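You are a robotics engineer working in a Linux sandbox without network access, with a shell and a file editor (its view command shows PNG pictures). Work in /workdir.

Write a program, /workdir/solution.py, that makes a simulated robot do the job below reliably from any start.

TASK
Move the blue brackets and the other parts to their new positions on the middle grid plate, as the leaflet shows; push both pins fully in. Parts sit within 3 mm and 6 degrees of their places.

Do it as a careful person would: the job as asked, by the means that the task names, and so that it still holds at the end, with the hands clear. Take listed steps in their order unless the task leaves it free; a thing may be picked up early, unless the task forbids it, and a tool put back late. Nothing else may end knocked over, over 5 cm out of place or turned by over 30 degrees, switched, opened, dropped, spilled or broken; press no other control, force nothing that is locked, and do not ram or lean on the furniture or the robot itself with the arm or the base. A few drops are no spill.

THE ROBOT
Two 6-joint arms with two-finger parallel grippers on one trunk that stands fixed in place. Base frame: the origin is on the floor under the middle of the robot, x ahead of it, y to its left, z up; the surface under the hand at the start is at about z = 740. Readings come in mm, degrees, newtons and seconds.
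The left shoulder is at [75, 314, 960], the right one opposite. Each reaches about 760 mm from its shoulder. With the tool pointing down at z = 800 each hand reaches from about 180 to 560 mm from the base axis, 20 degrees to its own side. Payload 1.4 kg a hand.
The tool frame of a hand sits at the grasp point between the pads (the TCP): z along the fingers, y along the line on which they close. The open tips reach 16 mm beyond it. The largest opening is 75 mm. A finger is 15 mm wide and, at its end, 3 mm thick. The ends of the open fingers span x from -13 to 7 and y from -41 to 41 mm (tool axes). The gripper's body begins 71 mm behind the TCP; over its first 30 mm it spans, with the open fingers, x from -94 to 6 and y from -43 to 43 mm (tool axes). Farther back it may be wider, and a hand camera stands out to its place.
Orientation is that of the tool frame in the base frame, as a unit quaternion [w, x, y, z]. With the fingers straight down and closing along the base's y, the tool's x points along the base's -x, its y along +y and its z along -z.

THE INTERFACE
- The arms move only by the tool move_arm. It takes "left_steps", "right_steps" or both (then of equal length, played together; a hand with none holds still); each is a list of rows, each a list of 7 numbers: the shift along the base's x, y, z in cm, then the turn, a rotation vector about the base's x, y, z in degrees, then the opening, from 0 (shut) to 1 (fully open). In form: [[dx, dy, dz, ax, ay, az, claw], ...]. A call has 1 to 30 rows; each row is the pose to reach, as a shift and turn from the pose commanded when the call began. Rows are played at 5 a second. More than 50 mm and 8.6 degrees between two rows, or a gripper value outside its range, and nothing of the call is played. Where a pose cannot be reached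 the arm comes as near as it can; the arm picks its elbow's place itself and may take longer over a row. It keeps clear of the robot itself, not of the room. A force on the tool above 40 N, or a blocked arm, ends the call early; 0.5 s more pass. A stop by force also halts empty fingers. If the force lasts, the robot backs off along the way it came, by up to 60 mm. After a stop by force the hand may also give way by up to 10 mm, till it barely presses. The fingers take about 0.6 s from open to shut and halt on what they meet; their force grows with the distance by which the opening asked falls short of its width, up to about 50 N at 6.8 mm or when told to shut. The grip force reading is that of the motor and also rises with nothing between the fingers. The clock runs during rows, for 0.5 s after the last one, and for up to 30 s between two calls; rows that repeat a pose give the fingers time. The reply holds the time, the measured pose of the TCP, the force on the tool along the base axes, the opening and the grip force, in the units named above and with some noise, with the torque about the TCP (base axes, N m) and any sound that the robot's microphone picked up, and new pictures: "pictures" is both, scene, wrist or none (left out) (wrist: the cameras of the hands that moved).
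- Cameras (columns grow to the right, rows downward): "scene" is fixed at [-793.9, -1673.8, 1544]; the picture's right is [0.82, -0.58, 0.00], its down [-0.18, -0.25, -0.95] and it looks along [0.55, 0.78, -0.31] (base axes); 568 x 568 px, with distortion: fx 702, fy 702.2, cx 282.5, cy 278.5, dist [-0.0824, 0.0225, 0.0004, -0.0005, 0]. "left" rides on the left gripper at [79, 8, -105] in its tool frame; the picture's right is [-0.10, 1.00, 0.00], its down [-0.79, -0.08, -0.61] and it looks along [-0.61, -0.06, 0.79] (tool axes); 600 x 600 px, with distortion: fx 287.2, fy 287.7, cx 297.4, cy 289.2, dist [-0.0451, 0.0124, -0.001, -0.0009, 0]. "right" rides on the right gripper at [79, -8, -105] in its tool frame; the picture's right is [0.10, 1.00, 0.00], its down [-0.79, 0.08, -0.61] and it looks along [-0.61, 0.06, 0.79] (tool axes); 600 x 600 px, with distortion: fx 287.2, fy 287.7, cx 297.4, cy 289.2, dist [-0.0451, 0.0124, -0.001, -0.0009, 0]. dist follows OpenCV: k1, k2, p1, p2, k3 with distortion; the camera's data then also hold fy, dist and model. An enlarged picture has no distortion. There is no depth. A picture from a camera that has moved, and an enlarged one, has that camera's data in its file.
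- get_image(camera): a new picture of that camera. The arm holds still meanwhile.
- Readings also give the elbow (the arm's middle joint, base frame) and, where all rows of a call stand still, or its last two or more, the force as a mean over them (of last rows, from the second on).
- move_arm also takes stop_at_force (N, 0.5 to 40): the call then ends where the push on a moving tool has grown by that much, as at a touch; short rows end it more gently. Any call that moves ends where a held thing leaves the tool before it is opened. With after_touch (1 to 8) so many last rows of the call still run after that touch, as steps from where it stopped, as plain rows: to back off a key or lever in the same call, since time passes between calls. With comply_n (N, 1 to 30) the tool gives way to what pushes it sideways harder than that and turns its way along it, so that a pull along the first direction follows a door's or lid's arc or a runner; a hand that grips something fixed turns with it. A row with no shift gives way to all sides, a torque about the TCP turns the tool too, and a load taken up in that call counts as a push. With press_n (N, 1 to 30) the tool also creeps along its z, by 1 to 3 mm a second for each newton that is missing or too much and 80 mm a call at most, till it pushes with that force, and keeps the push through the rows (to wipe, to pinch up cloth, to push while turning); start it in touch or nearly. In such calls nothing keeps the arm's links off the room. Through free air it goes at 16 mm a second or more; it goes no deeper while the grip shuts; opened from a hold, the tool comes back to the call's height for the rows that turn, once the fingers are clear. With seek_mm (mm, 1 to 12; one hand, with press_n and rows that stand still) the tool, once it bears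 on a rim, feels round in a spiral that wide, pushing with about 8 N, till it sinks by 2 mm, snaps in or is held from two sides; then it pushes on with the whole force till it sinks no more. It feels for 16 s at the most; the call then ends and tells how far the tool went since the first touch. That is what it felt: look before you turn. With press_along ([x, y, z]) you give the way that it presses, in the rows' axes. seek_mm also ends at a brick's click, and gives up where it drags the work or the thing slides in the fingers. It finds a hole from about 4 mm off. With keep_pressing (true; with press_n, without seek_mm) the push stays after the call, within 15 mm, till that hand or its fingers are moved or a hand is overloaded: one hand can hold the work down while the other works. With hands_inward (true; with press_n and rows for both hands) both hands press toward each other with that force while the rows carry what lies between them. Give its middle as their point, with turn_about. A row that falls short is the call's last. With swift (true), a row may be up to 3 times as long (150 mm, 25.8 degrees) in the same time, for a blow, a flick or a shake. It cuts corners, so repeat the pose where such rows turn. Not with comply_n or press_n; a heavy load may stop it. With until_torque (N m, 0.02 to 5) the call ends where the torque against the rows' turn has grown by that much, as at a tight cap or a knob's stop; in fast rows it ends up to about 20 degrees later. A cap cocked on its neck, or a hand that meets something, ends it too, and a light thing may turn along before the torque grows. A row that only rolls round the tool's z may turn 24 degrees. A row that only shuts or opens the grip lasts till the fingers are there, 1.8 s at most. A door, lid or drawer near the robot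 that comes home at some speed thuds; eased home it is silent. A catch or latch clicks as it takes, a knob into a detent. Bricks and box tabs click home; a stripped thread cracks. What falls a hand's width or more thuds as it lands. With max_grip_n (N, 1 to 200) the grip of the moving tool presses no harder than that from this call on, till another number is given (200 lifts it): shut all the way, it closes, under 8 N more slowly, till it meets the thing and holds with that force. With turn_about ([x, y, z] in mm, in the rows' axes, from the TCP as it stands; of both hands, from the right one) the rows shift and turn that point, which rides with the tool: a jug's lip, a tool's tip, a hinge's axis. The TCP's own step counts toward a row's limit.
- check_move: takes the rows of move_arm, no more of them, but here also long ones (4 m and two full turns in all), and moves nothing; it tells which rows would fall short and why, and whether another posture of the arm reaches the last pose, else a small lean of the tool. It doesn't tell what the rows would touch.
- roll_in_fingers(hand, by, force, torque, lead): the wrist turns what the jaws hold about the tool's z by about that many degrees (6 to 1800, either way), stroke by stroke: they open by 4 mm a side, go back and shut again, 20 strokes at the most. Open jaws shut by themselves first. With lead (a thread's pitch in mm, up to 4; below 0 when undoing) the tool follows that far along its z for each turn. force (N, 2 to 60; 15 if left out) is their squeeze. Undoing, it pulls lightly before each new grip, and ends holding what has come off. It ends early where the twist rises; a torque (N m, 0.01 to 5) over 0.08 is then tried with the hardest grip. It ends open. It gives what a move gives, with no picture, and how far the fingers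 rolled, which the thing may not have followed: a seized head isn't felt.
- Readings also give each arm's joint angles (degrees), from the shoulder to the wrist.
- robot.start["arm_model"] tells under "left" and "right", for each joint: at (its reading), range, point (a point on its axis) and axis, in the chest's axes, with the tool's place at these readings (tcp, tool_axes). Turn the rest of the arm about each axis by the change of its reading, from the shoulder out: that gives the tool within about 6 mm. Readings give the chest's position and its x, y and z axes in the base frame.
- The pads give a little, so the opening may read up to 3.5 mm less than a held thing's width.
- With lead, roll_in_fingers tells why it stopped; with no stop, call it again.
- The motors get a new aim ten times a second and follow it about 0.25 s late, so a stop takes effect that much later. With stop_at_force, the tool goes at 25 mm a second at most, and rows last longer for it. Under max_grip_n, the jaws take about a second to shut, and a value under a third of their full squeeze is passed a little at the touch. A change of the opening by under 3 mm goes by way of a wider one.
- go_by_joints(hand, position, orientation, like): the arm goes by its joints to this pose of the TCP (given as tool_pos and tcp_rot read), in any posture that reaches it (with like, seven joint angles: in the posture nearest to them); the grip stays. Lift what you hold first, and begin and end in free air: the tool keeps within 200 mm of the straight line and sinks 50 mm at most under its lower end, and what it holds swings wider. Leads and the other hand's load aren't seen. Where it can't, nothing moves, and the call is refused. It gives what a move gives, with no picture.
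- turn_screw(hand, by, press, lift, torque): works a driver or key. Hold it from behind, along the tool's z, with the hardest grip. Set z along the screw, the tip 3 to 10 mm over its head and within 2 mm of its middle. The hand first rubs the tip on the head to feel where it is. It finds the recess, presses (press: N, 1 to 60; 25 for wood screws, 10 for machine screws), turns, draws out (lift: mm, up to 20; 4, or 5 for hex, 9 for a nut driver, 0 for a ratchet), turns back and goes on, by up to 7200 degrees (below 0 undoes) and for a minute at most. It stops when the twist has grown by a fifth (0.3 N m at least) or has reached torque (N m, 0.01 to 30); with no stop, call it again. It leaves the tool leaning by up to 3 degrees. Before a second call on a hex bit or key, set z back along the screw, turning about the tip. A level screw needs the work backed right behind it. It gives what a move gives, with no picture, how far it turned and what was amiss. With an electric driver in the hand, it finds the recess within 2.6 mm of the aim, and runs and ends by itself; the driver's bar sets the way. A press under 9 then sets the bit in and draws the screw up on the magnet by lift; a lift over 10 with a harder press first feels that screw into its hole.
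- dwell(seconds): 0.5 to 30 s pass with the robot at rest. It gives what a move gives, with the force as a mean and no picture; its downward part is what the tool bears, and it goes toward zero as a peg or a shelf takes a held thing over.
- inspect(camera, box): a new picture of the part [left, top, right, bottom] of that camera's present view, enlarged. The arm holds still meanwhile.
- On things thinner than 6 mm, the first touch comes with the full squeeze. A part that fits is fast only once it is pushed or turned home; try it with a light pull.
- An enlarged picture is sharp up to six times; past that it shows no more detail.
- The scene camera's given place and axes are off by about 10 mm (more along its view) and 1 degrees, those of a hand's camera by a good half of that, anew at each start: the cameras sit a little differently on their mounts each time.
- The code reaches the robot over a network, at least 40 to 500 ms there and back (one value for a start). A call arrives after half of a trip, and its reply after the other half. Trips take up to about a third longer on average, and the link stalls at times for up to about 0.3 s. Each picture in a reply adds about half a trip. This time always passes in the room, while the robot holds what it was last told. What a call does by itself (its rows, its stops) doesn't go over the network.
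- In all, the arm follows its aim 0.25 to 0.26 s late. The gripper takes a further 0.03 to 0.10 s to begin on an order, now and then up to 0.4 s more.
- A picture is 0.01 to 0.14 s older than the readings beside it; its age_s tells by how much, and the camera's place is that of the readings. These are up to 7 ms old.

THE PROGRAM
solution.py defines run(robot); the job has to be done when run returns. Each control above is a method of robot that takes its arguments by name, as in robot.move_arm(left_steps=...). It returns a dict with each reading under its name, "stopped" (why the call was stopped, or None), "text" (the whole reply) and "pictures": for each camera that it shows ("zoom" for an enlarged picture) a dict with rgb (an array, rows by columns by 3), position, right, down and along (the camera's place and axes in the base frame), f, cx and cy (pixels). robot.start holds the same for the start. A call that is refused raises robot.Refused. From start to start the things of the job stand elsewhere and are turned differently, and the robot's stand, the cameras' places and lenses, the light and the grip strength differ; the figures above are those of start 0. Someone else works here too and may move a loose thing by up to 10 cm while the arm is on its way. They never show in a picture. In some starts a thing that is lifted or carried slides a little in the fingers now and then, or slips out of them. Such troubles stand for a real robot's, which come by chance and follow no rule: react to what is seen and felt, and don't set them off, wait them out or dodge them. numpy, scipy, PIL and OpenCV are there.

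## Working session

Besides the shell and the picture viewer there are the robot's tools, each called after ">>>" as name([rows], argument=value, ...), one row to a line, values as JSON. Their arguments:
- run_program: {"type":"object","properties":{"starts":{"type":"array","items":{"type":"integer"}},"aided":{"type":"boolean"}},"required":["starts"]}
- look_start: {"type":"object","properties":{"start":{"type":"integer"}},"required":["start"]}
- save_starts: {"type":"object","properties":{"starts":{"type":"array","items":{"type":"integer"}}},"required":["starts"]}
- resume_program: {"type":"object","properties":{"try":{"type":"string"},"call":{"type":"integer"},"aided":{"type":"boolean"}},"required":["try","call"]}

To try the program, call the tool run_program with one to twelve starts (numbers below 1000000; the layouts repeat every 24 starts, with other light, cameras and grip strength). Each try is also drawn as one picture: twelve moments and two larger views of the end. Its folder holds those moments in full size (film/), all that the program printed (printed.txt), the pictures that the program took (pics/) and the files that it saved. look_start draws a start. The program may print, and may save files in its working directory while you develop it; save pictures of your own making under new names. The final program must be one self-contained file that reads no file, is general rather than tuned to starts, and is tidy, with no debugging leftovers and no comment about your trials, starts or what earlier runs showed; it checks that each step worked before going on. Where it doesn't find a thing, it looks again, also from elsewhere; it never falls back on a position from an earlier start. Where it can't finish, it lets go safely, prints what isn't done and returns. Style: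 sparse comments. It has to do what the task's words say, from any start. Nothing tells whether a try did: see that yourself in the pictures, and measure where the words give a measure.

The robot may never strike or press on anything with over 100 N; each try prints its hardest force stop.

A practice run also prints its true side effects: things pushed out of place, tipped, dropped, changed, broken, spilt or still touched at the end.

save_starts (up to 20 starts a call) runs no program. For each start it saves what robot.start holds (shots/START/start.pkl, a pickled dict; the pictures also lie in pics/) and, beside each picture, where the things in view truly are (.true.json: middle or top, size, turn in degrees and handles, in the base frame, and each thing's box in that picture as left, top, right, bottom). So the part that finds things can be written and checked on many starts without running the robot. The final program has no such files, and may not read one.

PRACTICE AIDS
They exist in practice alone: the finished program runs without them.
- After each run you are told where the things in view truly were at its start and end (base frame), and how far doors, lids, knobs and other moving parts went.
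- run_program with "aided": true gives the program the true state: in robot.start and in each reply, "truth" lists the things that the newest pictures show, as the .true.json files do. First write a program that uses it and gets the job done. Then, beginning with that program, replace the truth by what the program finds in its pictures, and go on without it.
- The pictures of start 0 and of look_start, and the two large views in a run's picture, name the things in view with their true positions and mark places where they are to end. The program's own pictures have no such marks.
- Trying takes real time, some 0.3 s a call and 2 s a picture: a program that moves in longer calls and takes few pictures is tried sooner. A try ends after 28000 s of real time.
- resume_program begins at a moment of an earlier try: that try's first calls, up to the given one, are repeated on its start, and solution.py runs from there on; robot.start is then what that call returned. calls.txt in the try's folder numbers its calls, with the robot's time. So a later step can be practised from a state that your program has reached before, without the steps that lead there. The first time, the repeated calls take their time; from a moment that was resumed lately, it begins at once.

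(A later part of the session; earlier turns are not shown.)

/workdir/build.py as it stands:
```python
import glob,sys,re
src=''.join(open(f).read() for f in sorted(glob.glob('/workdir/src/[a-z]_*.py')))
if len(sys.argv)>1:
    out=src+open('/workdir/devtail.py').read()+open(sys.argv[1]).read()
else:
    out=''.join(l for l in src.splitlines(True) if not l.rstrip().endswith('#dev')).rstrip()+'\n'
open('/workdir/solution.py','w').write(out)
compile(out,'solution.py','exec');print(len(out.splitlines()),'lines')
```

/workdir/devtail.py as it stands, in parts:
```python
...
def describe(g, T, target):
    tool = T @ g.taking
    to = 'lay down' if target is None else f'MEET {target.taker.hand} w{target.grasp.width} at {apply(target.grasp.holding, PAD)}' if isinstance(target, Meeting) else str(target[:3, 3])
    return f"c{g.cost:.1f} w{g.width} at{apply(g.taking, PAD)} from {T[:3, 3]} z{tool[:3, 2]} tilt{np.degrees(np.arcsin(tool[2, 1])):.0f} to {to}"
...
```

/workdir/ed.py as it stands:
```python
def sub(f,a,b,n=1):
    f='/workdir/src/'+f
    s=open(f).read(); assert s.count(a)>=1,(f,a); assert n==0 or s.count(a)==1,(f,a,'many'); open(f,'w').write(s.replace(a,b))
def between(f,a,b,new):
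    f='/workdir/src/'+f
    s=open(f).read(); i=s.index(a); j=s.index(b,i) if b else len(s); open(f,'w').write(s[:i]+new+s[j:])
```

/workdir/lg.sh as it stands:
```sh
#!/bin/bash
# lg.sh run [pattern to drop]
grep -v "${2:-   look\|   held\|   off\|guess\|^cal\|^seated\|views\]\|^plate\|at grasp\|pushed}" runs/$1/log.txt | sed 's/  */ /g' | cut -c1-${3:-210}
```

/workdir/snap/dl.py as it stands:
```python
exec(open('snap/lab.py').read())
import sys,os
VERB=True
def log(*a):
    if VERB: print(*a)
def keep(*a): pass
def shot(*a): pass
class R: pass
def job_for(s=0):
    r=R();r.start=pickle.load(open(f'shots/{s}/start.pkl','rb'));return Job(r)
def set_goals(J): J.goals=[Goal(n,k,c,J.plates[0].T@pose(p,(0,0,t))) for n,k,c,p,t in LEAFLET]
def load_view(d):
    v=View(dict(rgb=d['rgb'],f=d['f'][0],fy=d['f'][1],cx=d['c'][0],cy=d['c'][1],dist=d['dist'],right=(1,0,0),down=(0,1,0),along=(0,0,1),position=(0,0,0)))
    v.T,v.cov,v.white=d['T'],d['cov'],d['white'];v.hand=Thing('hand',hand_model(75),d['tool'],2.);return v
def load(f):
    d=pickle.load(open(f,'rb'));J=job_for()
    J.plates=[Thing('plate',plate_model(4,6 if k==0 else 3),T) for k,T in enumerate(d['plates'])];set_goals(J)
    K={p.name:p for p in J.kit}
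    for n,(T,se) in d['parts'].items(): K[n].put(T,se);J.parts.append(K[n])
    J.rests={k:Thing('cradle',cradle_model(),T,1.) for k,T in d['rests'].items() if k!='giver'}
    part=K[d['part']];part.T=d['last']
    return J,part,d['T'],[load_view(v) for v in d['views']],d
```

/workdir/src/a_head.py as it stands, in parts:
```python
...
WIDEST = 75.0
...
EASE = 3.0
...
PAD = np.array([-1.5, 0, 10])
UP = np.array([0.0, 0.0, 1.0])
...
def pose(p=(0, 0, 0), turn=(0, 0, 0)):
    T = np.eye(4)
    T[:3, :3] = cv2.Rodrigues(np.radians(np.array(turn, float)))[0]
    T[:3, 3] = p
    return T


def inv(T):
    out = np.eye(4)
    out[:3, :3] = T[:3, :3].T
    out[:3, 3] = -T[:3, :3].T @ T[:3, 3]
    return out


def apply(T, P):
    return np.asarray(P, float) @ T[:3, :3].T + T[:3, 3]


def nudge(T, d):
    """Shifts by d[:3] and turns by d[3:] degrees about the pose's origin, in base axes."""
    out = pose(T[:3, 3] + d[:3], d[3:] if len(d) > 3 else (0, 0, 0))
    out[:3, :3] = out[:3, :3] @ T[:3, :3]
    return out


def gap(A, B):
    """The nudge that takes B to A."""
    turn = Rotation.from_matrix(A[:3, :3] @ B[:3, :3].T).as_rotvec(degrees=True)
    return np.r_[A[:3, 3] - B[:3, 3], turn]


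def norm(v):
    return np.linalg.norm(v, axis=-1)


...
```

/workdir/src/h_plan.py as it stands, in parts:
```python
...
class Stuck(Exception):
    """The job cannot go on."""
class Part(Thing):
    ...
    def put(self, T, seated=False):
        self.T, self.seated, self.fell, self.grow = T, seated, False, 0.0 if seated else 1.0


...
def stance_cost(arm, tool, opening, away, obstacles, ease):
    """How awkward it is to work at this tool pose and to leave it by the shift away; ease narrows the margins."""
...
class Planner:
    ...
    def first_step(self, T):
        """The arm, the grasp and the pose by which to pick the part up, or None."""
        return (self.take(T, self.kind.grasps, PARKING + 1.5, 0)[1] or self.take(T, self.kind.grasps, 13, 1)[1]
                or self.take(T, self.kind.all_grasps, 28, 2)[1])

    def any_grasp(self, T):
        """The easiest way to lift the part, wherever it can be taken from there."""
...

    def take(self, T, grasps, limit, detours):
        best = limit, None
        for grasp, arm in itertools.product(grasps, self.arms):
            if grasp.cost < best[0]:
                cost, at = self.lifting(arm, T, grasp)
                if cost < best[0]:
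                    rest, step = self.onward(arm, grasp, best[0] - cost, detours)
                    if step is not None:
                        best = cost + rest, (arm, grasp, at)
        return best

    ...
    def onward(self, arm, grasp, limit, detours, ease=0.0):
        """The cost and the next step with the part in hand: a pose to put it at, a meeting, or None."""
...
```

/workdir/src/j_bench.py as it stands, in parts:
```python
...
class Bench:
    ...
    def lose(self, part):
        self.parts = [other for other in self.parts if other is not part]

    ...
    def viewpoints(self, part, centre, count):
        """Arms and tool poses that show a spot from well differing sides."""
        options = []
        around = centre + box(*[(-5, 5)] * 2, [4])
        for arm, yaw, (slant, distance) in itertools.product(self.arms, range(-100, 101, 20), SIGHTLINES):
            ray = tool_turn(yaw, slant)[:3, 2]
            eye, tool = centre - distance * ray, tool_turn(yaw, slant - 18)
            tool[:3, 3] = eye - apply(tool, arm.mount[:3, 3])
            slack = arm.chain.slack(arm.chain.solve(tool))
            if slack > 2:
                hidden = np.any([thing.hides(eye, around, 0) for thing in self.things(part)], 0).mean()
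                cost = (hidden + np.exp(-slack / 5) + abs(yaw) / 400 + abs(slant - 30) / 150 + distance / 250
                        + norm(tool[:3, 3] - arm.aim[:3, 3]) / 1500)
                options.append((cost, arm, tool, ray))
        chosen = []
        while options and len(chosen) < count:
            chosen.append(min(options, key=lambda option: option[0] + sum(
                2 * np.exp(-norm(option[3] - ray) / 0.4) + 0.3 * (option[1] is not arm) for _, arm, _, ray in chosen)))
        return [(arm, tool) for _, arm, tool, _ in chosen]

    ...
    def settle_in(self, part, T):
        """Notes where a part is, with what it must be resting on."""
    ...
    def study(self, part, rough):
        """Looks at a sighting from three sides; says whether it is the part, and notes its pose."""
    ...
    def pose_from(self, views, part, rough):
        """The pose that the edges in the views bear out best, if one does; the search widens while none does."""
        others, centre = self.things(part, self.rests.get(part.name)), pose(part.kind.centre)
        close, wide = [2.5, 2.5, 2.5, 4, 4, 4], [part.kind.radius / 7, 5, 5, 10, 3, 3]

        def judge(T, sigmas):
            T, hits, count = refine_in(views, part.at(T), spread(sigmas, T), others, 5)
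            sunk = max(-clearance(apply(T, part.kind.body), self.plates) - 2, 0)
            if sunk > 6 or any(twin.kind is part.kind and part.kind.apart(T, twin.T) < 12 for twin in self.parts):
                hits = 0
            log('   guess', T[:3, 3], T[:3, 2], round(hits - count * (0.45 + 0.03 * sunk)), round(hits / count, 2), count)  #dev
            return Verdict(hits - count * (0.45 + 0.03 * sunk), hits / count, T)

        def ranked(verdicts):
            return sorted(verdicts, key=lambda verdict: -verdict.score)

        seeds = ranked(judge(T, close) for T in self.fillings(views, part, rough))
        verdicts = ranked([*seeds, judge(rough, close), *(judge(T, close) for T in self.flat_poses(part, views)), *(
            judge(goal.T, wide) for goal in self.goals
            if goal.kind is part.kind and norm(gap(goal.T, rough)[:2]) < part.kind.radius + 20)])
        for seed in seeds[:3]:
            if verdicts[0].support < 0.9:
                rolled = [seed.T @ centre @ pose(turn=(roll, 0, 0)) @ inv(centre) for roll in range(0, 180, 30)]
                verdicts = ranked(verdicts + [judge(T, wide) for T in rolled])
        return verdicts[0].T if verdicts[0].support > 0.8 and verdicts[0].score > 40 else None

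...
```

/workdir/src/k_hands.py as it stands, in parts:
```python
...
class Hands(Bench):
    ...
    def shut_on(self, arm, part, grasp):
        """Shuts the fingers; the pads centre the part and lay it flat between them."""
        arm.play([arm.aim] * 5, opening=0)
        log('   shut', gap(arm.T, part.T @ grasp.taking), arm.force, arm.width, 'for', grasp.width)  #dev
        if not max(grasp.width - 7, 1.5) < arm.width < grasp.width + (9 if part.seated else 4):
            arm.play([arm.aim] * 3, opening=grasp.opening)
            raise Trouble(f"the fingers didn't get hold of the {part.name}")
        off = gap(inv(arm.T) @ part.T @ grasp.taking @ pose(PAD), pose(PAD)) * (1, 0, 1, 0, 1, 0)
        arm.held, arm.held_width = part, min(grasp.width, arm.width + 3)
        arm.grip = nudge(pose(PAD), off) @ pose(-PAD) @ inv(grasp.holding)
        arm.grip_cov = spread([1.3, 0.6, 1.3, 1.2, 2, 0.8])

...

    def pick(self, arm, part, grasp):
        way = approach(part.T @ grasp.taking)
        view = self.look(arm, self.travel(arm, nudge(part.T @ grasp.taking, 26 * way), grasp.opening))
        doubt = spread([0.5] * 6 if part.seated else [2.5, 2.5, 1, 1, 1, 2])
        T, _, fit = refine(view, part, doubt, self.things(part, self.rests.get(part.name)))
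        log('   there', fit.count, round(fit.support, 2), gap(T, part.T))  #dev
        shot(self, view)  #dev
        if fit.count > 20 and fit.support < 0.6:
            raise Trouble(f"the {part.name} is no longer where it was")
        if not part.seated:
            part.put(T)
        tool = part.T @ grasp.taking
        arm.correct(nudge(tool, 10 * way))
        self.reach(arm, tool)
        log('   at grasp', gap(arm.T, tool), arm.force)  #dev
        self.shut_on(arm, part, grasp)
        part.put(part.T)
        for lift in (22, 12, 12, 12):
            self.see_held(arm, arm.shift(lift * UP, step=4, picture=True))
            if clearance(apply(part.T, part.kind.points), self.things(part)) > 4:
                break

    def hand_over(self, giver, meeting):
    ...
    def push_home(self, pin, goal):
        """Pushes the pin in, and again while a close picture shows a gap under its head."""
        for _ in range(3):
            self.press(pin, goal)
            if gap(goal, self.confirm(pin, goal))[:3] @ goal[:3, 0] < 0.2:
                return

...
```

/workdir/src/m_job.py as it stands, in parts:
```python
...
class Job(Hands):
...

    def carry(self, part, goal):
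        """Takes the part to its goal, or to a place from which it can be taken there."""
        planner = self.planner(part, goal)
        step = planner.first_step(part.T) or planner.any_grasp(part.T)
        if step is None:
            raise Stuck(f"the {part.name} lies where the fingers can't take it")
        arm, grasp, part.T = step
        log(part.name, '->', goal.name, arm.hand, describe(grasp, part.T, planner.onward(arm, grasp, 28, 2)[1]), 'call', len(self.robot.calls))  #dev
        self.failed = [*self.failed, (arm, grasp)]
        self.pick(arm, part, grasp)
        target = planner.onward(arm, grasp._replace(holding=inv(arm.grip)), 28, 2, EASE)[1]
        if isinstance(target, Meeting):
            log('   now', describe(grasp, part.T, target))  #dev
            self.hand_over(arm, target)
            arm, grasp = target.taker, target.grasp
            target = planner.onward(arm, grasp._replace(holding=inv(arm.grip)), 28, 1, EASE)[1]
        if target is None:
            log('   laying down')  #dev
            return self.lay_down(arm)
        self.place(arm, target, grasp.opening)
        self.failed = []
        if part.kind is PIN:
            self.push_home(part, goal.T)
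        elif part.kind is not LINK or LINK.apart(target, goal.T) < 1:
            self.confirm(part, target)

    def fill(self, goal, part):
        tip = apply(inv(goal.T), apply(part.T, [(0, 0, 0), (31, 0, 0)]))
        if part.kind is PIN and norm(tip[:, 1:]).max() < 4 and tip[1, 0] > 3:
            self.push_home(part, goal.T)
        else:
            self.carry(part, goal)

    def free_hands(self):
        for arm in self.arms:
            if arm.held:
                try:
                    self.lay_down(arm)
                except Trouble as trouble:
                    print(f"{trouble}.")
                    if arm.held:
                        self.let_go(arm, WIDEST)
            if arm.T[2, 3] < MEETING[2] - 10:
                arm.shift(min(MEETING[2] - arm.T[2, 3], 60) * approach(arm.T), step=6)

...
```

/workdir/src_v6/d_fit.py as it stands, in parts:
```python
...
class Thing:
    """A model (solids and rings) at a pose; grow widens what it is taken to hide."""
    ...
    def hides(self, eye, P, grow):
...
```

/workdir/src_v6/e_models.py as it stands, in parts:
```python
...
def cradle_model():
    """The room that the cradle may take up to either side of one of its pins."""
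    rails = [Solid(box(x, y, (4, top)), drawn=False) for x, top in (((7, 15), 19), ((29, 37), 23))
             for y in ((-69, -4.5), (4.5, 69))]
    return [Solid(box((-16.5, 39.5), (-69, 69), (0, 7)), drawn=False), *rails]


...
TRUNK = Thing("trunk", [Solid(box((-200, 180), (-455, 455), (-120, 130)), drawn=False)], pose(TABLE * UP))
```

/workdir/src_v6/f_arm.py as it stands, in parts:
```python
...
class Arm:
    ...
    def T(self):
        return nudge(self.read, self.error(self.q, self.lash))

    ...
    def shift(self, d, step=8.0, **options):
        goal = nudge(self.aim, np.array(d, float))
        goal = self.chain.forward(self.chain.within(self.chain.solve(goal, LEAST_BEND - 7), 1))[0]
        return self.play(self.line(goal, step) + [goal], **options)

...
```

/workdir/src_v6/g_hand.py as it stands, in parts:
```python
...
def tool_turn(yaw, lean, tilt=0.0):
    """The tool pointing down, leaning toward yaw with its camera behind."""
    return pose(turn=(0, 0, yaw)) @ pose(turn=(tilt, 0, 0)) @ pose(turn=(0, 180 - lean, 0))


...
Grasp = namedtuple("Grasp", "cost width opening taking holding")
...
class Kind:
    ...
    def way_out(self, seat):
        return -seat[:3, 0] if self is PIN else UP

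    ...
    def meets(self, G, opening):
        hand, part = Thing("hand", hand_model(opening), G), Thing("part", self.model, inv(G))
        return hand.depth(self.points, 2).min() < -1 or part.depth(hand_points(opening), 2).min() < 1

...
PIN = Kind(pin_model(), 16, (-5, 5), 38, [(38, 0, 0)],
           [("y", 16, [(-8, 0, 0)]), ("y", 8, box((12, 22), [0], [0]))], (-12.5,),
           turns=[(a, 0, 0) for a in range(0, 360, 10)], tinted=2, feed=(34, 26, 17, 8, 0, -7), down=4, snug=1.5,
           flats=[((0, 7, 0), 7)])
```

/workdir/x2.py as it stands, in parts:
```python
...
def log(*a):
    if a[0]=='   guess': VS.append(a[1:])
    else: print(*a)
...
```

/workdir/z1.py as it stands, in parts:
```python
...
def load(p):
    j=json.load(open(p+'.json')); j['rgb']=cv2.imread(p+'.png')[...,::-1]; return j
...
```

```bash
cd /workdir; ./lg.sh 026_start89 "   look\|   held\|^cal\|^seated\|^plate\|at grasp\|guess" 170 | awk '/second pin ->/{n++} n>=2' | head -50
```

```text
second pin -> second pin left c7.0 w8 at[10.5 0. -2.6] from [478.9 204.8 748.6] z[ 0.4 -0.2 -0.9] tilt-10 to MEET right w16 at [-12.5 1.7 3. ] call 308
 there 85 0.93 [-0. -0.4 -0.8 0. 0. 0.3] [shot 101]
 shut [-0.3 1.8 1.3 0.6 -0. -0.2] [-3.7 3.2 11.8] 6.6 for 8
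 off [-41.7 -2.3 2. -0.4 -0.4 0.5] None lag [ 1.5 1.1 -0.9]
 off [-40.9 -1.6 1.1 0. 0.2 0.1] None lag [ 1.4 2.2 -0.9]
 off [-33.8 -1. 0.5 0.2 0.4 0. ] None lag [ 0.9 1.7 -1.1]
 off [-26.4 1.2 -0.4 0.6 0.2 0.1] None lag [ 1.8 0.6 -0.7]
 off [-17.5 0.3 0.2 0.1 0.1 -0. ] None lag [ 1.8 0.5 -0.5]
 off [-8.7 -0.4 -0.3 0.2 0.3 -0.1] None lag [ 2.3 1. -0.3]
 off [-2.9 -0.5 1.7 0.3 0.7 -0.1] None lag [ 4.1 0.9 -1.7]
 pushed [-33.5 -1.9 -0.6 -0.1 0.6 0.2] lag [3.3 0.5 0.2] [-2.3 0.3 0.4]
 pushed [-25.9 -0.2 -2.5 0.1 1.2 -0.3] lag [8.2 0.3 2.3] [-4.9 1.4 3.4]
 pushed [-26.7 2.6 -12.6 1.1 8.4 -1.5] lag [37.5 -3.2 13.9] [-12.8 0.1 9.8]
 confirm second pin 106 0.46 [-1.6 0.5 -0. -0. 0. 0.1]
 [kept 35 confirm] [shot 111]
 confirm second pin 85 0.29 [ 2.5 0.2 -0.1 -0. 0.1 0.1]
 [kept 36 confirm] [shot 112]
TROUBLE the second pin doesn't seem to sit in its place 334
 [kept 37 study]
 flat 0.09 [504. 115.8 766.5] [ 1. 0.1 -0.1] [0.1 0. 1. ]
 flat 0.08 [484. 113.8 766.5] [-1. 0. -0.1] [-0.1 0. 1. ]
sightings second pin []
 [kept 38 views]
 flat 0.13 [ 607.4 -269.9 766.5] [ 0.9 0.4 -0.1] [0.1 0. 1. ]
 flat 0.12 [424. 165.8 766.5] [ 0. -1. -0.1] [ 0. -0.1 1. ]
sightings second pin [(0.3, array([ 597.2, -273.9, 767.9])), (0.42, array([493. , 142.9, 794.7])), (0.6, array([423.6, 176.7, 767.9])), (0.7, array([571. , 298.2, 786.6])
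 [kept 39 study]
 flat 0.09 [ 629.4 -157.9 766.5] [-1. 0.1 -0.1] [-0.1 0. 1. ]
 flat 0.09 [ 619.4 -147.9 766.5] [ 1. 0. -0.1] [0.1 0. 1. ]
 [kept 40 study]
 [kept 41 study]
 flat 0.17 [420. 159.8 766.5] [ 0. -1. -0.1] [ 0. -0.1 1. ]
 flat 0.15 [420. 155.8 766.5] [-0.1 1. -0.1] [-0. 0.1 1. ]
 [kept 42 views]
 flat 0.13 [422. 155.8 766.5] [ 0. -1. -0.1] [ 0. -0.1 1. ]
 flat 0.12 [422. 143.8 766.5] [-0.1 1. -0.1] [-0. 0.1 1. ]
sightings second pin [(0.28, array([518.8, -25.7, 768.2])), (0.36, array([601.2, 322.6, 769. ])), (0.53, array([ 372.2, -572.1, 762.3])), (0.6, array([422.5, 132.9, 767.9
 [kept 43 study]
 flat 0.1 [588. -96.2 766.5] [ 0.2 1. -0.1] [0. 0.1 1. ]
 flat 0.1 [ 572. -108.2 766.5] [-0.9 0.4 -0.1] [-0.1 0. 1. ]
 [kept 44 study]
 flat 0.13 [621.1 328.7 766.5] [-1. 0. -0.1] [-0.1 0. 1. ]
 [kept 45 study]
 [kept 46 views]
 flat 0.16 [420. 153.8 766.5] [ 0. -1. -0.1] [ 0. -0.1 1. ]
 flat 0.15 [420. 149.8 766.5] [-0.1 1. -0.1] [-0. 0.1 1. ]
sightings second pin [(0.19, array([518. , -53.9, 792.1])), (0.28, array([543.8, -60.7, 771.8])), (0.32, array([502.4, 152.3, 778.2])), (0.54, array([533.1, 48.3, 770.5])
 [kept 47 study]
 [kept 48 study]
 flat 0.22 [ 663.4 -179.9 766.5] [-0.5 0.8 -0.1] [-0.1 0.1 1. ]
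```

```bash
cd /workdir; grep -n "shot 1[01][0-9]\]" runs/026_start89/log.txt | sed 's/  */ /g' | cut -c1-110 | head -14; python3 - <<'E'
import glob,cv2,numpy as np,pickle,json
C=pickle.load(open('/workdir/runs/026_start89/calls.pkl','rb'))
np.set_printoptions(precision=1,suppress=True)
for i in range(321,332):
    n,kw,r,p=C[i]
    rows=kw.get('right_steps') or kw.get('left_steps')
    print(i+1,n,[k for k in kw if 'steps' in k],np.array(rows[-1]) if rows else '',r.get('right_tool_pos'),r.get('right_contact_force'),r.get('right_gripper_width'),r.get('stopped'),r.get('right_joint angles'))
f=sorted(glob.glob('/workdir/runs/026_start89/pics/*.png'))
print([x.split('/')[-1][:-4] for x in f if 352<int(x.split('/')[-1][:3])<385])
E
```

```text
547: guess [461.5 225.4 776.4] [ 0.1 -0. 1. ] -16 0.41 450 [shot 100]
550: there 85 0.93 [-0. -0.4 -0.8 0. 0. 0.3] [shot 101]
554: held second pin 53 0.89 [-0.1 -0.1 2.2 0.1 -1.8 -0.1] w 6.6 F [ 0.2 0.2 -1.4] [shot 102]
556: held second pin 53 0.98 [ 0.1 -0. -0.3 0.1 0. -0. ] w 6.6 F [ 2.2 -1. -1.6] [shot 103]
558: held second pin 55 0.98 [ 0.1 0. -0.3 -0.1 -0. -0. ] w 6.6 F [-2.8 0.4 0.9] [shot 104]
561: held second pin 56 0.98 [ 0.1 -0. -0.1 0. 0.2 0.1] w 6.6 F [-3.2 2.4 -0.2] [shot 105]
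564: held second pin 57 0.98 [ 0.2 -0. -0.2 -0. 0.3 0.1] w 6.6 F [-2.6 1.1 0.4] [shot 106]
567: held second pin 58 0.97 [ 0.1 0. -0.1 -0.2 0. 0. ] w 6.6 F [ 0.7 0.6 -0.1] [shot 107]
570: held second pin 55 0.91 [ 0. 0. -0. -0.1 0.2 0.1] w 6.6 F [-0.4 0.4 1.6] [shot 108]
573: held second pin 55 1.0 [-0.2 -0.1 0.2 0.1 0.1 0.3] w 6.6 F [-4.3 -0.1 1.7] [shot 109]
576: held second pin 55 0.98 [ 0. -0. 0. -0.2 0.2 0. ] w 6.6 F [-5.7 0.2 5.1] [shot 110]
587: [kept 35 confirm] [shot 111]
590: [kept 36 confirm] [shot 112]
816: guess [527.3 138.8 802.8] [-0.2 0.1 1. ] 15 0.52 225 [shot 113]
322 move_arm ['left_steps'] [ 0.9 -0.  -0.  -0.1 -0.1  0.   0. ] [267.4, -439.1, 975.4] [-1.0, 0.4, -0.1] 29.7 None [-30.0, 3.1, 0.0, 102.3, 74.3, 88.3, -29.7]
323 move_arm ['left_steps'] [ 0.8  0.   0.  -0.1 -0.2  0.2  0. ] [267.4, -439.1, 975.4] [-0.1, 0.0, 0.1] 29.7 None [-30.0, 3.1, 0.0, 102.3, 74.3, 88.3, -29.7]
324 move_arm ['left_steps'] [0.  0.  0.  0.  0.  0.  0.2] [267.4, -439.1, 975.4] [0.0, -0.1, -0.2] 29.7 None [-30.0, 3.1, 0.0, 102.3, 74.3, 88.3, -29.7]
325 move_arm ['left_steps'] [-0.   0.   3.   0.  -0.   0.   0.2] [267.4, -439.1, 975.4] [0.1, -0.5, 0.4] 29.7 None [-30.0, 3.1, 0.0, 102.3, 74.3, 88.3, -29.7]
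326 move_arm ['left_steps'] [-6.1 -0.3 -2.5  0.2 -8.7  0.2  0. ] [267.4, -439.1, 975.4] [-0.4, 0.2, 0.2] 29.7 None [-30.0, 3.1, 0.0, 102.3, 74.3, 88.3, -29.7]
327 move_arm ['left_steps'] [ 0.7 -0.1 -1.6  0.1 -0.2 -0.2  0. ] [267.4, -439.1, 975.4] [0.0, 0.2, 0.9] 29.7 None [-30.0, 3.1, 0.0, 102.3, 74.3, 88.3, -29.7]
328 move_arm ['left_steps'] [ 1.3  0.2  0.   0.  -0.3  0.1  0. ] [267.4, -439.1, 975.4] [0.0, -0.1, 0.9] 29.7 None [-30.0, 3.1, 0.0, 102.3, 74.3, 88.3, -29.7]
329 move_arm ['left_steps'] [ 3.   0.   0.1 -0.  -0.7  0.2  0. ] [267.4, -439.1, 975.4] [-0.2, -0.5, 0.2] 29.7 None [-30.0, 3.1, 0.0, 102.3, 74.3, 88.3, -29.7]
330 move_arm ['left_steps'] [-3.2 -0.  -0.   0.  -0.   0.   0. ] [267.4, -439.1, 975.4] [-0.9, 0.4, 0.0] 29.7 None [-30.0, 3.1, 0.0, 102.3, 74.3, 88.3, -29.7]
331 move_arm ['left_steps'] [ 0.9 -0.9 11.5 -0.  13.  -0.9  1. ] [267.4, -439.1, 975.4] [0.4, 0.2, -0.7] 29.7 None [-30.0, 3.1, 0.0, 102.3, 74.3, 88.3, -29.7]
332 inspect []  None None None None None
['355_left', '356_zoom', '357_left', '363_left', '364_left', '365_left', '366_left', '367_left', '368_left', '369_left', '370_left', '371_left', '375_left', '376_left', '377_left', '378_left', '380_left', '381_zoom', '382_left', '383_zoom', '384_left']
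```

```bash
cd /workdir; python3 - <<'E'
import glob,cv2,numpy as np
ims=[]
for k in [370,371,375,376,377,378,381,383]:
    x=glob.glob(f'/workdir/runs/026_start89/pics/{k}_*.png')[0]
    i=cv2.imread(x)[::-1,::-1]
    if 'zoom' not in x: i=i[260:420,220:380]
    i=cv2.resize((255*(i/255.)**.6).astype(np.uint8),(340,340),interpolation=cv2.INTER_CUBIC)
    cv2.putText(i,str(k),(5,20),0,.7,(255,255,255),2); ims.append(i)
cv2.imwrite('/workdir/o.png',np.vstack([np.hstack(ims[k:k+4]) for k in (0,4)]))
E
```

```text
(no output)
```

View /workdir/o.png

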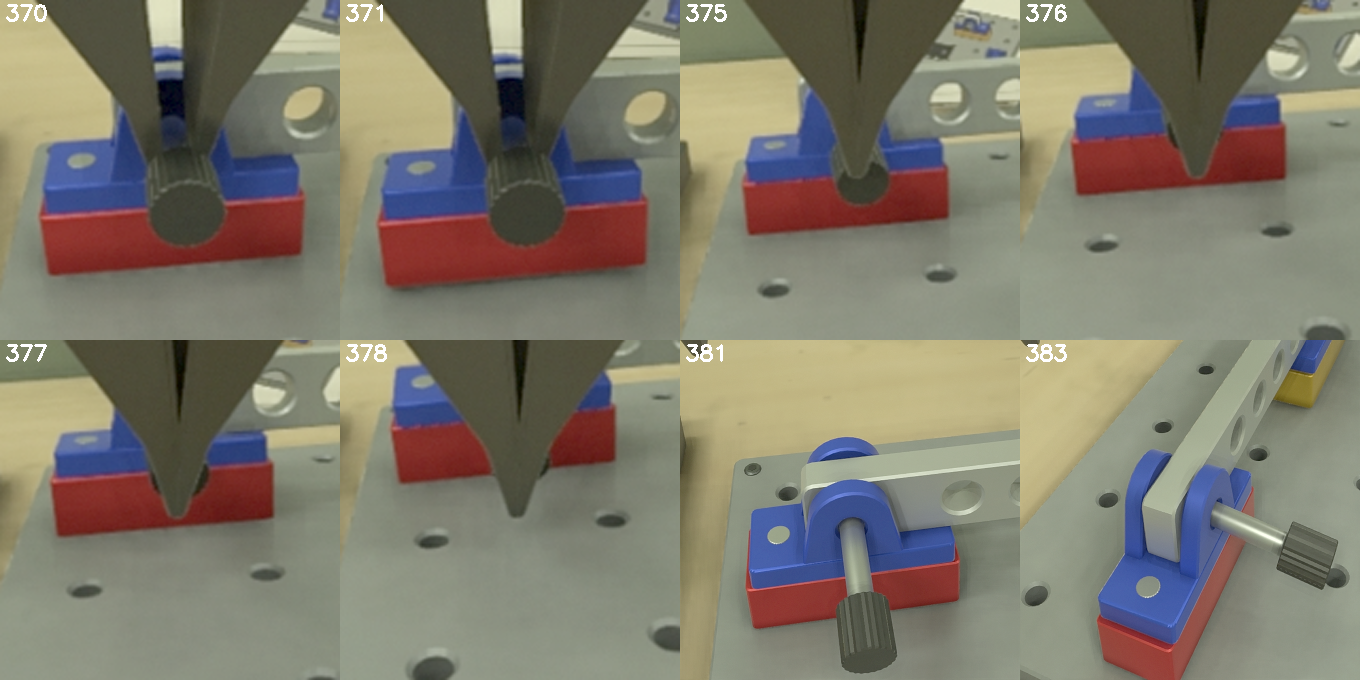

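```bash
cd /workdir; for r in runs/026*; do echo "== $r"; grep "pillar ->\|TROUBLE.*pillar\|laying\|   again\|   now.*w[268]\|shut.*for \(20\|8\|6\)$" $r/log.txt | sed 's/  */ /g; s/shut \[.*\] /shut /; s/[a-z]* pillar -> [a-z]* pillar/P/' | awk '/^P/{n++} n>=1' | grep -v "c0\.[0-9]\|slipped" | cut -c1-150 | awk '!/shut 1[89]/'; done; grep -A14 "kept 37" runs/026_start86/log.txt | sed 's/  */ /g' | cut -c1-120; grep -B9 "kept 37" runs/026_start86/log.txt | sed 's/  */ /g' | cut -c1-120
```

```text
== runs/026_start72
P right c8.2 w20 at[ 2. 0.8 11. ] from [489.6 87.8 770.4] z[-0.2 0.7 -0.7] tilt-12 to [459.3 133.3 760. ] call 286
== runs/026_start75
P right c5.0 w20 at[-1.4 -0.8 0.5] from [ 512.2 -221.6 770.5] z[ 0.6 0.6 -0.5] tilt-8 to MEET left w20 at [ 0. 0. 11.4] call 256
 now c5.0 w20 at[-1.4 -0.8 0.5] from [ 512.9 -221.3 787.1] z[ 0.4 0.8 -0.5] tilt1 to MEET left w20 at [ 0. 0. 11.7]
TROUBLE the second pillar is no longer where it was 302
P right c3.0 w20 at[ 2.6 0. 16.5] from [ 517.6 -250.7 770.6] z[ 0.1 -0.5 -0.9] tilt-7 to [444.8 17.1 760. ] call 318
== runs/026_start77
== runs/026_start80
== runs/026_start83
P right c3.1 w20 at[-2.6 -0. 1.5] from [368.9 166.2 750.2] z[ 0.5 -0.1 -0.9] tilt-5 to MEET left w20 at [-0. 0. 10.6] call 300
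 now c3.1 w20 at[-2.6 -0. 1.5] from [369.3 165.7 764.7] z[ 0.5 -0.1 -0.9] tilt-4 to MEET left w20 at [-0. 0. 10.6]
== runs/026_start86
P right c12.0 w20 at[-1.8 1.5 1.2] from [496.1 -37.1 770.1] z[ 0.3 0.6 -0.7] tilt0 to MEET left w20 at [ 0. 0. 10.] call 324
 now c12.0 w20 at[-1.8 1.5 1.2] from [494.8 -38.5 787.3] z[ 0.7 0.4 -0.6] tilt-20 to MEET left w20 at [ 0. 0. 10.]
 shut 26.5 for 20
TROUBLE the fingers didn't get hold of the second pillar 339
P right c2.5 w20 at[ 0. -0. 3.] from [ 342.3 -188.8 750.2] z[ 0.4 -0.3 -0.9] tilt2 to MEET left w20 at [-0. 0. 10.6] call 353
 laying down
P left c11.1 w20 at[-1.8 -1.5 10.8] from [359.5 -5.5 750.2] z[ 0.6 -0.3 -0.8] tilt-1 to [446.2 8.4 760. ] call 373
 laying down
== runs/026_start89
== runs/026_start92
 [kept 37 study]
 guess [277.6 -12.7 750.5] [0.8 0.7 0. ] 30 0.53 370
 guess [291.5 -0.8 750.5] [-0.8 -0.6 0. ] 91 0.7 369
 guess [279.5 -0.1 746.7] [ 0.6 -0.7 0.4] -43 0.34 367
 guess [289.9 -13. 754.2] [-0.6 0.7 -0.4] -50 0.33 363
 guess [289. 0.1 756.2] [-0.5 -0.7 -0.5] 3 0.46 372
 guess [280.4 -12.8 746.4] [0.5 0.7 0.5] 10 0.48 349
 guess [278.6 -7.8 758.3] [ 0.6 0.2 -0.8] -8 0.43 371
 guess [291. -3.7 744.4] [-0.7 -0.4 0.6] -9 0.45 340
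 guess [291.5 -0.8 750.6] [-0.8 -0.6 0. ] 90 0.69 367
 guess [291.4 -0.8 750.6] [-0.8 -0.6 0. ] 92 0.7 370
 guess [291.5 -0.8 750.5] [-0.8 -0.6 0. ] 94 0.7 370
 guess [282.7 1.6 757.3] [ 0.3 -0.9 -0.2] -61 0.29 380
 guess [282. -0.9 747.8] [ 0.8 -0.6 -0.2] -114 0.27 366
 guess [275. -2. 754.2] [ 0.9 -0.2 -0.3] -47 0.32 362
 guess [279.6 -12.7 747.5] [0.5 0.7 0.5] 11 0.48 364
sightings second pillar []
 look left 370 0.9 1 [ 0.2 0.6 -0.7 0.2 -0. -0. ]
 look left 230 0.98 1 [ 0.4 0.7 -0.5 0.2 -0.1 0. ]
 [kept 36 views]
sightings second pillar [(0.02, array([288.6, 0.6, 760.6])), (0.03, array([278.9, -10.4, 756.4]))]
 look left 232 0.88 1 [-0.2 1.1 -0.7 0.3 0. 0. ]
 look left 194 0.95 1 [ 0.5 1. -0.7 0.3 -0.1 0.1]
 look left 358 0.79 1 [-0.2 1.2 -0.8 0.3 0. -0.1]
 [kept 37 study]
```

```bash
cd /workdir; cat dl.py; sed -n 1,30p x2.py; python3 - <<'E'
import pickle,cv2,numpy as np
ims=[]
for k in (35,37):
    d=pickle.load(open(f'/workdir/runs/026_start86/k0{k}_study.pkl','rb'))
    for v in d['views']:
        ims.append(cv2.resize((255*(v['rgb'][::-1,::-1,::-1]/255.)**.6).astype(np.uint8),(230,230),interpolation=cv2.INTER_AREA))
cv2.imwrite('/workdir/o.png',np.hstack(ims))
E
```

```text
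exec(open('lab.py').read())
import sys,os
VERB=True
def log(*a):
    if VERB: print(*a)
def keep(*a): pass
def shot(*a): pass
class R: pass
def job_for(s=0):
    r=R();r.start=pickle.load(open(f'shots/{s}/start.pkl','rb'));return Job(r)
def set_goals(J): J.goals=[Goal(n,k,c,J.plates[0].T@pose(p,(0,0,t))) for n,k,c,p,t in LEAFLET]
def load_view(d):
    v=View(dict(rgb=d['rgb'],f=d['f'][0],fy=d['f'][1],cx=d['c'][0],cy=d['c'][1],dist=d['dist'],right=(1,0,0),down=(0,1,0),along=(0,0,1),position=(0,0,0)))
    v.T,v.cov,v.white=d['T'],d['cov'],d['white'];v.hand=Thing('hand',hand_model(75),d['tool'],2.);return v
def load(f):
    d=pickle.load(open(f,'rb'));J=job_for()
    J.plates=[Thing('grey' if k==0 else 'black',plate_model(4,6 if k==0 else 3),T) for k,T in enumerate(d['plates'])];set_goals(J)
    K={p.name:p for p in J.kit}
    for n,(T,se) in d['parts'].items(): K[n].put(T,se);J.parts.append(K[n])
    J.rests={k:Thing('cradle',cradle_model(),T,1.) for k,T in d['rests'].items() if k!='giver'}
    part=K[d['part']];part.T=d['last']
    return J,part,d['T'],[load_view(v) for v in d['views']],d
exec(open('dl.py').read())
NAME={'link':'drilled link','strip':'test strip','first pin':'clevis pin','second pin':'clevis pin'}
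VS=[]
def log(*a):
    if a[0]=='   guess': VS.append(a[1:])
    else: print(*a)
for f in sys.argv[1:]:
    J,part,rough,views,d=load(f)
    if part.name not in NAME or not views: continue
    J.lose(part)
    print('==',f,part.name,len(views),[(t['centre'],t['yaw'],t['tilt']) for t in d['truth'] or [] if t['name']==NAME[part.name]])
    t=time.time()
    if rough is None: J.sightings(part,views,[])
    else:
        VS.clear();T=J.pose_from(views,part,rough);print('   rough',apply(rough,part.kind.centre),'->',None if T is None else (apply(T,part.kind.centre),T[:3,0]))
        for v in sorted(VS,key=lambda v:-v[2])[:2]: print('     ',*v)
    print(f'   {time.time()-t:.1f}s')
```

View /workdir/o.png

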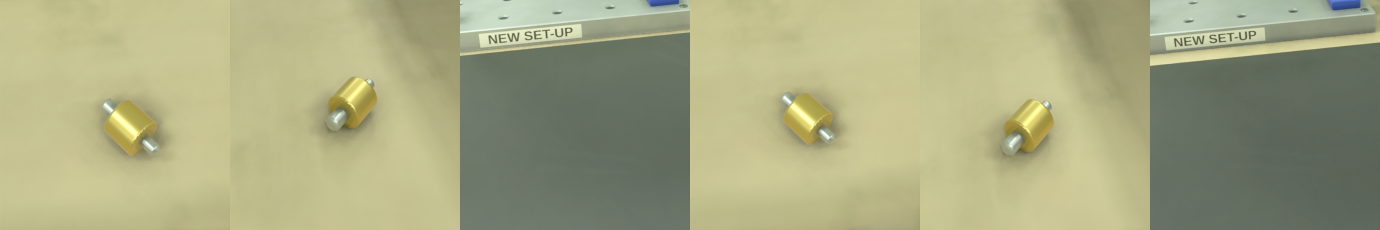

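```bash
cd /workdir; python3 - <<'E'
from ed import *
# pin by the shank
sub('h_plan.py','''        best = limit, None
        for rest, target in () if edge_on else self.targets:''','''        by_shank = self.kind is PIN and grasp.width < PIN.width
        best = limit, None
        for rest, target in () if edge_on or by_shank else self.targets:''')
# rough pinch
sub('h_plan.py','''    def take(self, T, grasps, limit, detours):''','''    def rough_pinch(self, T):
        """A pinch of no set width, any way round, that only serves to lift the part out of a tight spot."""
        centre, best = apply(T, self.kind.centre), (np.inf, None)
        for arm, yaw, lean, rise in itertools.product(self.arms, range(0, 360, 10), (0, 15, 30), (0, 3)):
            tool = tool_turn(yaw, lean)
            tool[:3, 3] = centre + rise * UP - apply(tool, PAD)
            G, opening = inv(T) @ tool, round(2 * np.abs(apply(inv(tool) @ T, self.kind.corners)[:, 1]).max()) + 10
            if opening <= WIDEST and not self.kind.meets(G, opening):
                cost = stance_cost(arm, tool, opening, 24 * UP, self.obstacles, EASE) + rise / 2 + self.rng.random()
                best = (cost, (arm, Grasp(cost, 0, opening, G, G), T)) if cost < best[0] else best
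        return best[1]

    def take(self, T, grasps, limit, detours):'''.replace(" + self.rng.random()",""))
sub('k_hands.py',"< arm.width < grasp.width + (9 if part.seated else 4):","< arm.width < (grasp.width or WIDEST) + 9:")
sub('k_hands.py',"    def pick(self, arm, part, grasp):\n","    def pick(self, arm, part, grasp, out):\n")
sub('k_hands.py',"arm.shift(lift * UP, step=4, picture=True)","arm.shift(lift * out, step=4, picture=True)")
between('m_job.py',"    def carry(self, part, goal):","        if target is None:",'''    def carry(self, part, goal, out):
        """Draws the part out that way and takes it to its goal, or to a place from which it can be taken there."""
        planner = self.planner(part, goal)
        step = planner.first_step(part.T) or planner.any_grasp(part.T) or planner.rough_pinch(part.T)
        if step is None:
            raise Stuck(f"the {part.name} lies where the fingers can't take it")
        arm, grasp, part.T = step
        log(part.name, '->', goal.name, arm.hand, describe(grasp, part.T, planner.onward(arm, grasp, 28, 2)[1]), 'call', len(self.robot.calls))  #dev
        self.failed, leeway = [*self.failed, (arm, grasp)], 9 if part.seated else 4

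        def next_stop(detours):
            if arm.width < grasp.width + leeway:
                return planner.onward(arm, grasp._replace(holding=inv(arm.grip)), 28, detours, EASE)[1]

        self.pick(arm, part, grasp, out)
        target = next_stop(2)
        if isinstance(target, Meeting):
            log('   now', describe(grasp, part.T, target))  #dev
            self.hand_over(arm, target)
            arm, grasp = target.taker, target.grasp
            target = next_stop(1)
''')
between('m_job.py',"    def fill(self, goal, part):","    def free_hands(",'''    def fill(self, goal, part):
        head, tip = apply(inv(goal.T) @ part.T, [(0, 0, 0), (35, 0, 0)])
        entered = part.kind is PIN and norm(tip[1:]) < 4 and tip[0] > 0
        if entered and -19 < head[0] < 3:
            self.push_home(part, goal.T)
        else:
            self.carry(part, goal, -part.T[:3, 0] if entered else UP)

''')
# half inserted parts
sub('j_bench.py','''            judge(goal.T, wide) for goal in self.goals
            if goal.kind is part.kind and norm(gap(goal.T, rough)[:2]) < part.kind.radius + 20)])''','''            judge(nudge(goal.T, short * part.kind.way_out(goal.T)), wide)
            for goal in self.goals for short in range(0, part.kind.lead - 6, 7)
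            if goal.kind is part.kind and norm(gap(goal.T, rough)[:2]) < part.kind.radius + 20)])''')
# trunk
sub('j_bench.py',"            if slack > 2:\n","            if slack > 2 and not TRUNK.hides(eye, around, 8).any():\n")
E
python3 build.py opt0.py; python3 x2.py runs/026_start89/k037_study.pkl runs/026_start89/k040_study.pkl 2>&1 | grep -v flat; ls runs/026_start72/k*study.pkl | tail -1
cat > z2.py <<'E'
exec(open('dl.py').read())
VERB=False
J,part,rough,views,d=load(sorted(__import__('glob').glob('runs/026_start72/k*study.pkl'))[-1])
J.lose(part); T=J.pose_from(views,part,rough); J.settle_in(part,T); print(apply(T,part.kind.centre),T[:3,2])
goal=J.goals[9]
for ang in (None,0,15,30,45,-30):
    A=T if ang is None else pose((548,-125,750))@pose(turn=(0,0,ang))@pose(turn=(0,90,0))@pose(-part.kind.centre)
    for x in ((0,) if ang is None else (0,60)):
        B=nudge(A,(x,0,0)); P=J.planner(part,goal); t=time.time()
        s=P.any_grasp(B); r=P.rough_pinch(B)
        print(ang,x,s and (s[0].hand,s[1].width), r and (r[0].hand,round(r[1].cost,1),r[1].opening,(B@r[1].taking)[:3,1],(B@r[1].taking)[:3,2]),round(time.time()-t,1))
E
python3 z2.py
```

```text
1995 lines
== runs/026_start89/k037_study.pkl second pin 3 [([542.0, -10.0, 801.0], -90.0, 90), ([518.0, 139.0, 799.0], -90.0, 101)]
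   rough [538.58 143.59 802.  ] -> (array([514.49, 142.41, 799.13]), array([0.98, 0.05, 0.19]))
      [503.71 141.81 796.99] [-0.19 -0.03  0.98] 211 1.0 383
      [503.72 141.81 796.97] [-0.19 -0.02  0.98] 210 1.0 382
   4.1s
== runs/026_start89/k040_study.pkl second pin 3 [([542.0, -10.0, 801.0], -90.0, 90), ([518.0, 139.0, 799.0], -90.0, 101)]
   rough [499.1  145.32 785.83] -> (array([514.63, 142.36, 798.85]), array([0.98, 0.05, 0.2 ]))
      [503.85 141.77 796.71] [-0.19 -0.04  0.98] 193 0.99 359
      [503.85 141.77 796.71] [-0.19 -0.04  0.98] 193 0.99 359
   3.8s
runs/026_start72/k032_study.pkl
[ 547.31 -106.85  750.34] [ 0.84 -0.54  0.01]
None 0 None ('right', np.float64(0.4), 44, array([-1.,  0., -0.]), array([-0.  ,  0.5 , -0.87])) 5.4
0 0 None None 4.2
0 60 None None 3.7
15 0 None None 3.9
15 60 None None 3.9
30 0 None None 4.1
30 60 None None 3.5
45 0 None None 4.1
45 60 None None 3.9
-30 0 None None 4.6
-30 60 None None 4.3
```

```bash
cd /workdir; python3 - <<'E'
s=open('z2.py').read()
s=s.replace("pose((548,-125,750))@","J.plates[0].T@pose((28,-165,-9.7))@").replace("B=nudge(A,(x,0,0))","B=nudge(A,x*J.plates[0].T[:3,0])").replace("(None,0,15,30,45,-30)","(0,10,20,30,42,-15,-30)").replace("(0,60)","(-65,0,60)").replace("round(r[1].cost,1),r[1].opening,(B@r[1].taking)[:3,1],(B@r[1].taking)[:3,2])","round(float(r[1].cost),1),r[1].opening)")
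open('z2.py','w').write(s)
E
python3 z2.py; tail -4 runs/026_start72/calls.txt; grep -n "second pillar slipped" runs/026_start72/log.txt
```

```text
[ 547.31 -106.85  750.34] [ 0.84 -0.54  0.01]
0 -65 ('right', 20) ('right', 0.3, 47) 3.7
0 0 None ('right', 0.6, 47) 4.8
0 60 None None 4.7
10 -65 None ('right', 0.3, 47) 5.8
10 0 None ('right', 0.6, 47) 4.1
10 60 None None 3.9
20 -65 None ('right', 0.3, 47) 4.9
20 0 None ('right', 0.6, 47) 4.3
20 60 None None 3.4
30 -65 ('right', 20) ('right', 0.3, 45) 4.4
30 0 ('right', 20) ('right', 0.6, 42) 3.7
30 60 ('right', 20) None 3.3
42 -65 ('right', 20) ('right', 0.3, 41) 4.3
42 0 ('right', 20) ('right', 0.5, 37) 2.3
42 60 ('right', 20) ('right', 6.1, 35) 2.5
-15 -65 None ('right', 0.3, 47) 4.3
-15 0 None ('right', 0.6, 47) 3.9
-15 60 None None 3.5
-30 -65 ('left', 20) ('right', 0.3, 44) 5.0
-30 0 ('right', 20) ('right', 0.6, 44) 4.1
-30 60 None None 3.5
320 1053.8 s move_arm
321 1054.7 s inspect
322 1073.7 s move_arm
323 1079.6 s move_arm
521:TROUBLE the second pillar slipped out of the fingers 312
```

```bash
cd /workdir; python3 - <<'E'
from ed import *
sub('h_plan.py','''        for arm, yaw, lean, rise in itertools.product(self.arms, range(0, 360, 10), (0, 15, 30), (0, 3)):
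            tool = tool_turn(yaw, lean)
''','''        turns = itertools.product(range(0, 360, 10), (0, 15, 30), (0, -12, 12))
        for arm, turn, rise in itertools.product(self.arms, turns, (0, 3)):
            tool = tool_turn(*turn)
''')
sub('h_plan.py','''            if opening <= WIDEST and not self.kind.meets(G, opening):
                cost = stance_cost(arm, tool, opening, 24 * UP, self.obstacles, EASE) + rise / 2
                best = (cost, (arm, Grasp(cost, 0, opening, G, G), T)) if cost < best[0] else best
''','''            cost = stance_cost(arm, tool, opening, 24 * UP, self.obstacles, EASE) + rise / 2 + abs(turn[2]) / 6
            if cost < best[0] and opening <= WIDEST and not self.kind.meets(G, opening):
                best = cost, (arm, Grasp(cost, 0, opening, G, G), T)
''')
E
cat > pre.py <<'E'

def preload(path):
    plain_survey = Job.survey
    plain_find = Job.find
    def survey(self):
        views = plain_survey(self)
        d = pickle.load(open(path, 'rb'))
        M = self.plates[0].T @ inv(d['plates'][0])
        K = {p.name: p for p in self.kit}
        for n, (T, se) in d['parts'].items():
            K[n].put(M @ T, se); self.parts.append(K[n])
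        self.rests = {k: Thing('cradle', cradle_model(), M @ T, 1.) for k, T in d['rests'].items()}
        K[d['part']].put(M @ d['T'])
        self.lose(K[d['part']])
        return views
    def find(self, part, views=()):
        if not (views and part in self.parts): plain_find(self, part, () if views else views)
    Job.survey, Job.find = survey, find
E
python3 - <<'E'
import pickle
d=pickle.load(open('/workdir/runs/026_start72/k032_study.pkl','rb')); d['views']=[]; d['truth']=None
import numpy as np
open('/workdir/opt1.py','w').write(open('/workdir/pre.py').read().replace("pickle.load(open(path, 'rb'))","pickle.loads(path)")+f"preload({pickle.dumps(d)!r})\n")
E
python3 build.py opt1.py; python3 z2.py | tail -12
```

```text
2014 lines
30 -65 ('right', 20) ('right', 0.3, 45) 6.3
30 0 ('right', 20) ('right', 0.6, 42) 6.4
30 60 ('right', 20) ('right', 4.2, 43) 4.1
42 -65 ('right', 20) ('right', 0.3, 41) 5.2
42 0 ('right', 20) ('right', 0.5, 37) 2.8
42 60 ('right', 20) ('right', 4.1, 38) 2.4
-15 -65 None ('right', 0.3, 47) 5.6
-15 0 None ('right', 0.6, 47) 7.2
-15 60 None ('right', 4.4, 48) 7.1
-30 -65 ('left', 20) ('right', 0.3, 44) 7.1
-30 0 ('right', 20) ('right', 0.6, 44) 5.1
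-30 60 None ('right', 4.4, 47) 4.4
```

>>> resume_program(try="026_start72", call=323, aided=true)

```text
start 72: the program ran to its end; ended at 1080 s after 0 calls; force stops 0; side effects: none; picture: runs/027_start72/film.png
truly, at the start (base frame, mm): fork bracket middle [485.0, 270.0, 774.0], turned -90.0 degrees; fork bracket middle [510.0, -165.0, 774.0], turned 0.0 degrees; fork bracket middle [610.0, 345.0, 774.0], turned 0.0 degrees; riser middle [635.0, -240.0, 765.0], turned -90.0 degrees; riser middle [610.0, 245.0, 765.0], turned 0.0 degrees; rest pillar middle [485.0, -265.0, 768.0], turned -90.0 degrees; rest pillar middle [535.0, -265.0, 768.0], turned -90.0 degrees; test strip middle [663.0, 437.0, 755.0], turned 19.0 degrees; drilled link middle [492.0, -387.0, 753.0], turned -26.0 degrees; clevis pin middle [490.0, 468.0, 764.0], turned -102.0 degrees; clevis pin middle [480.0, 421.0, 764.0], turned -102.0 degrees; pin cradle middle [486.0, 444.0, 751.0], turned -102.0 degrees
truly, at the end (base frame, mm): fork bracket middle [546.0, 140.0, 794.0], turned -90.0 degrees; fork bracket middle [546.0, -10.0, 794.0], turned 90.0 degrees; fork bracket middle [470.0, -85.0, 774.0], turned 0.0 degrees; riser middle [545.0, 140.0, 765.0], turned 90.0 degrees; riser middle [545.0, -10.0, 765.0], turned -90.0 degrees; rest pillar middle [445.0, 115.0, 768.0], turned -39.0 degrees; rest pillar middle [538.0, -124.0, 750.0], turned -122.0 degrees; test strip middle [663.0, 437.0, 755.0], turned 19.0 degrees; drilled link middle [545.0, 65.0, 802.0], turned 90.0 degrees; clevis pin middle [542.0, 140.0, 801.0], turned -90.0 degrees; clevis pin middle [542.0, -10.0, 801.0], turned -91.0 degrees; pin cradle middle [486.0, 444.0, 751.0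], turned -102.0 degrees
Traceback (most recent call last):
  File "solution.py", line 1990, in run
    plain_run(spy)
    ~~~~~~~~~^^^^^
  File "solution.py", line 1913, in run
    job = Job(robot)
  File "solution.py", line 1772, in __init__
    super().__init__(robot)
    ~~~~~~~~~~~~~~~~^^^^^^^
  File "solution.py", line 1230, in __init__
    self.arms = [Arm(robot, hand) for hand in ("left", "right")]
                 ~~~^^^^^^^^^^^^^
  File "solution.py", line 532, in __init__
    self.mount = inv(self.read) @ View(robot.start["pictures"][hand]).read
                                       ~~~~~~~~~~~~~~~~~~~~~~~^^^^^^
KeyError: 'left'
```

```bash
cd /workdir; cat >> pre.py <<'E'
spied_run = run
def run(robot):
    robot.start.setdefault('pictures', {})
    for h in ('left', 'right'):
        robot.start['pictures'][h] = robot.get_image(camera=h)['pictures'][h]
    spied_run(robot)
E
cat > mkpre.py <<'E'
import pickle,sys
d=pickle.load(open(sys.argv[1],'rb')); d['views']=[]; d['truth']=None
open('/workdir/opt1.py','w').write(open('/workdir/pre.py').read().replace("pickle.load(open(path, 'rb'))","pickle.loads(path)")+f"preload({pickle.dumps(d)!r})\n")
E
python3 mkpre.py runs/026_start72/k032_study.pkl; python3 build.py opt1.py
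```

```text
2020 lines
```

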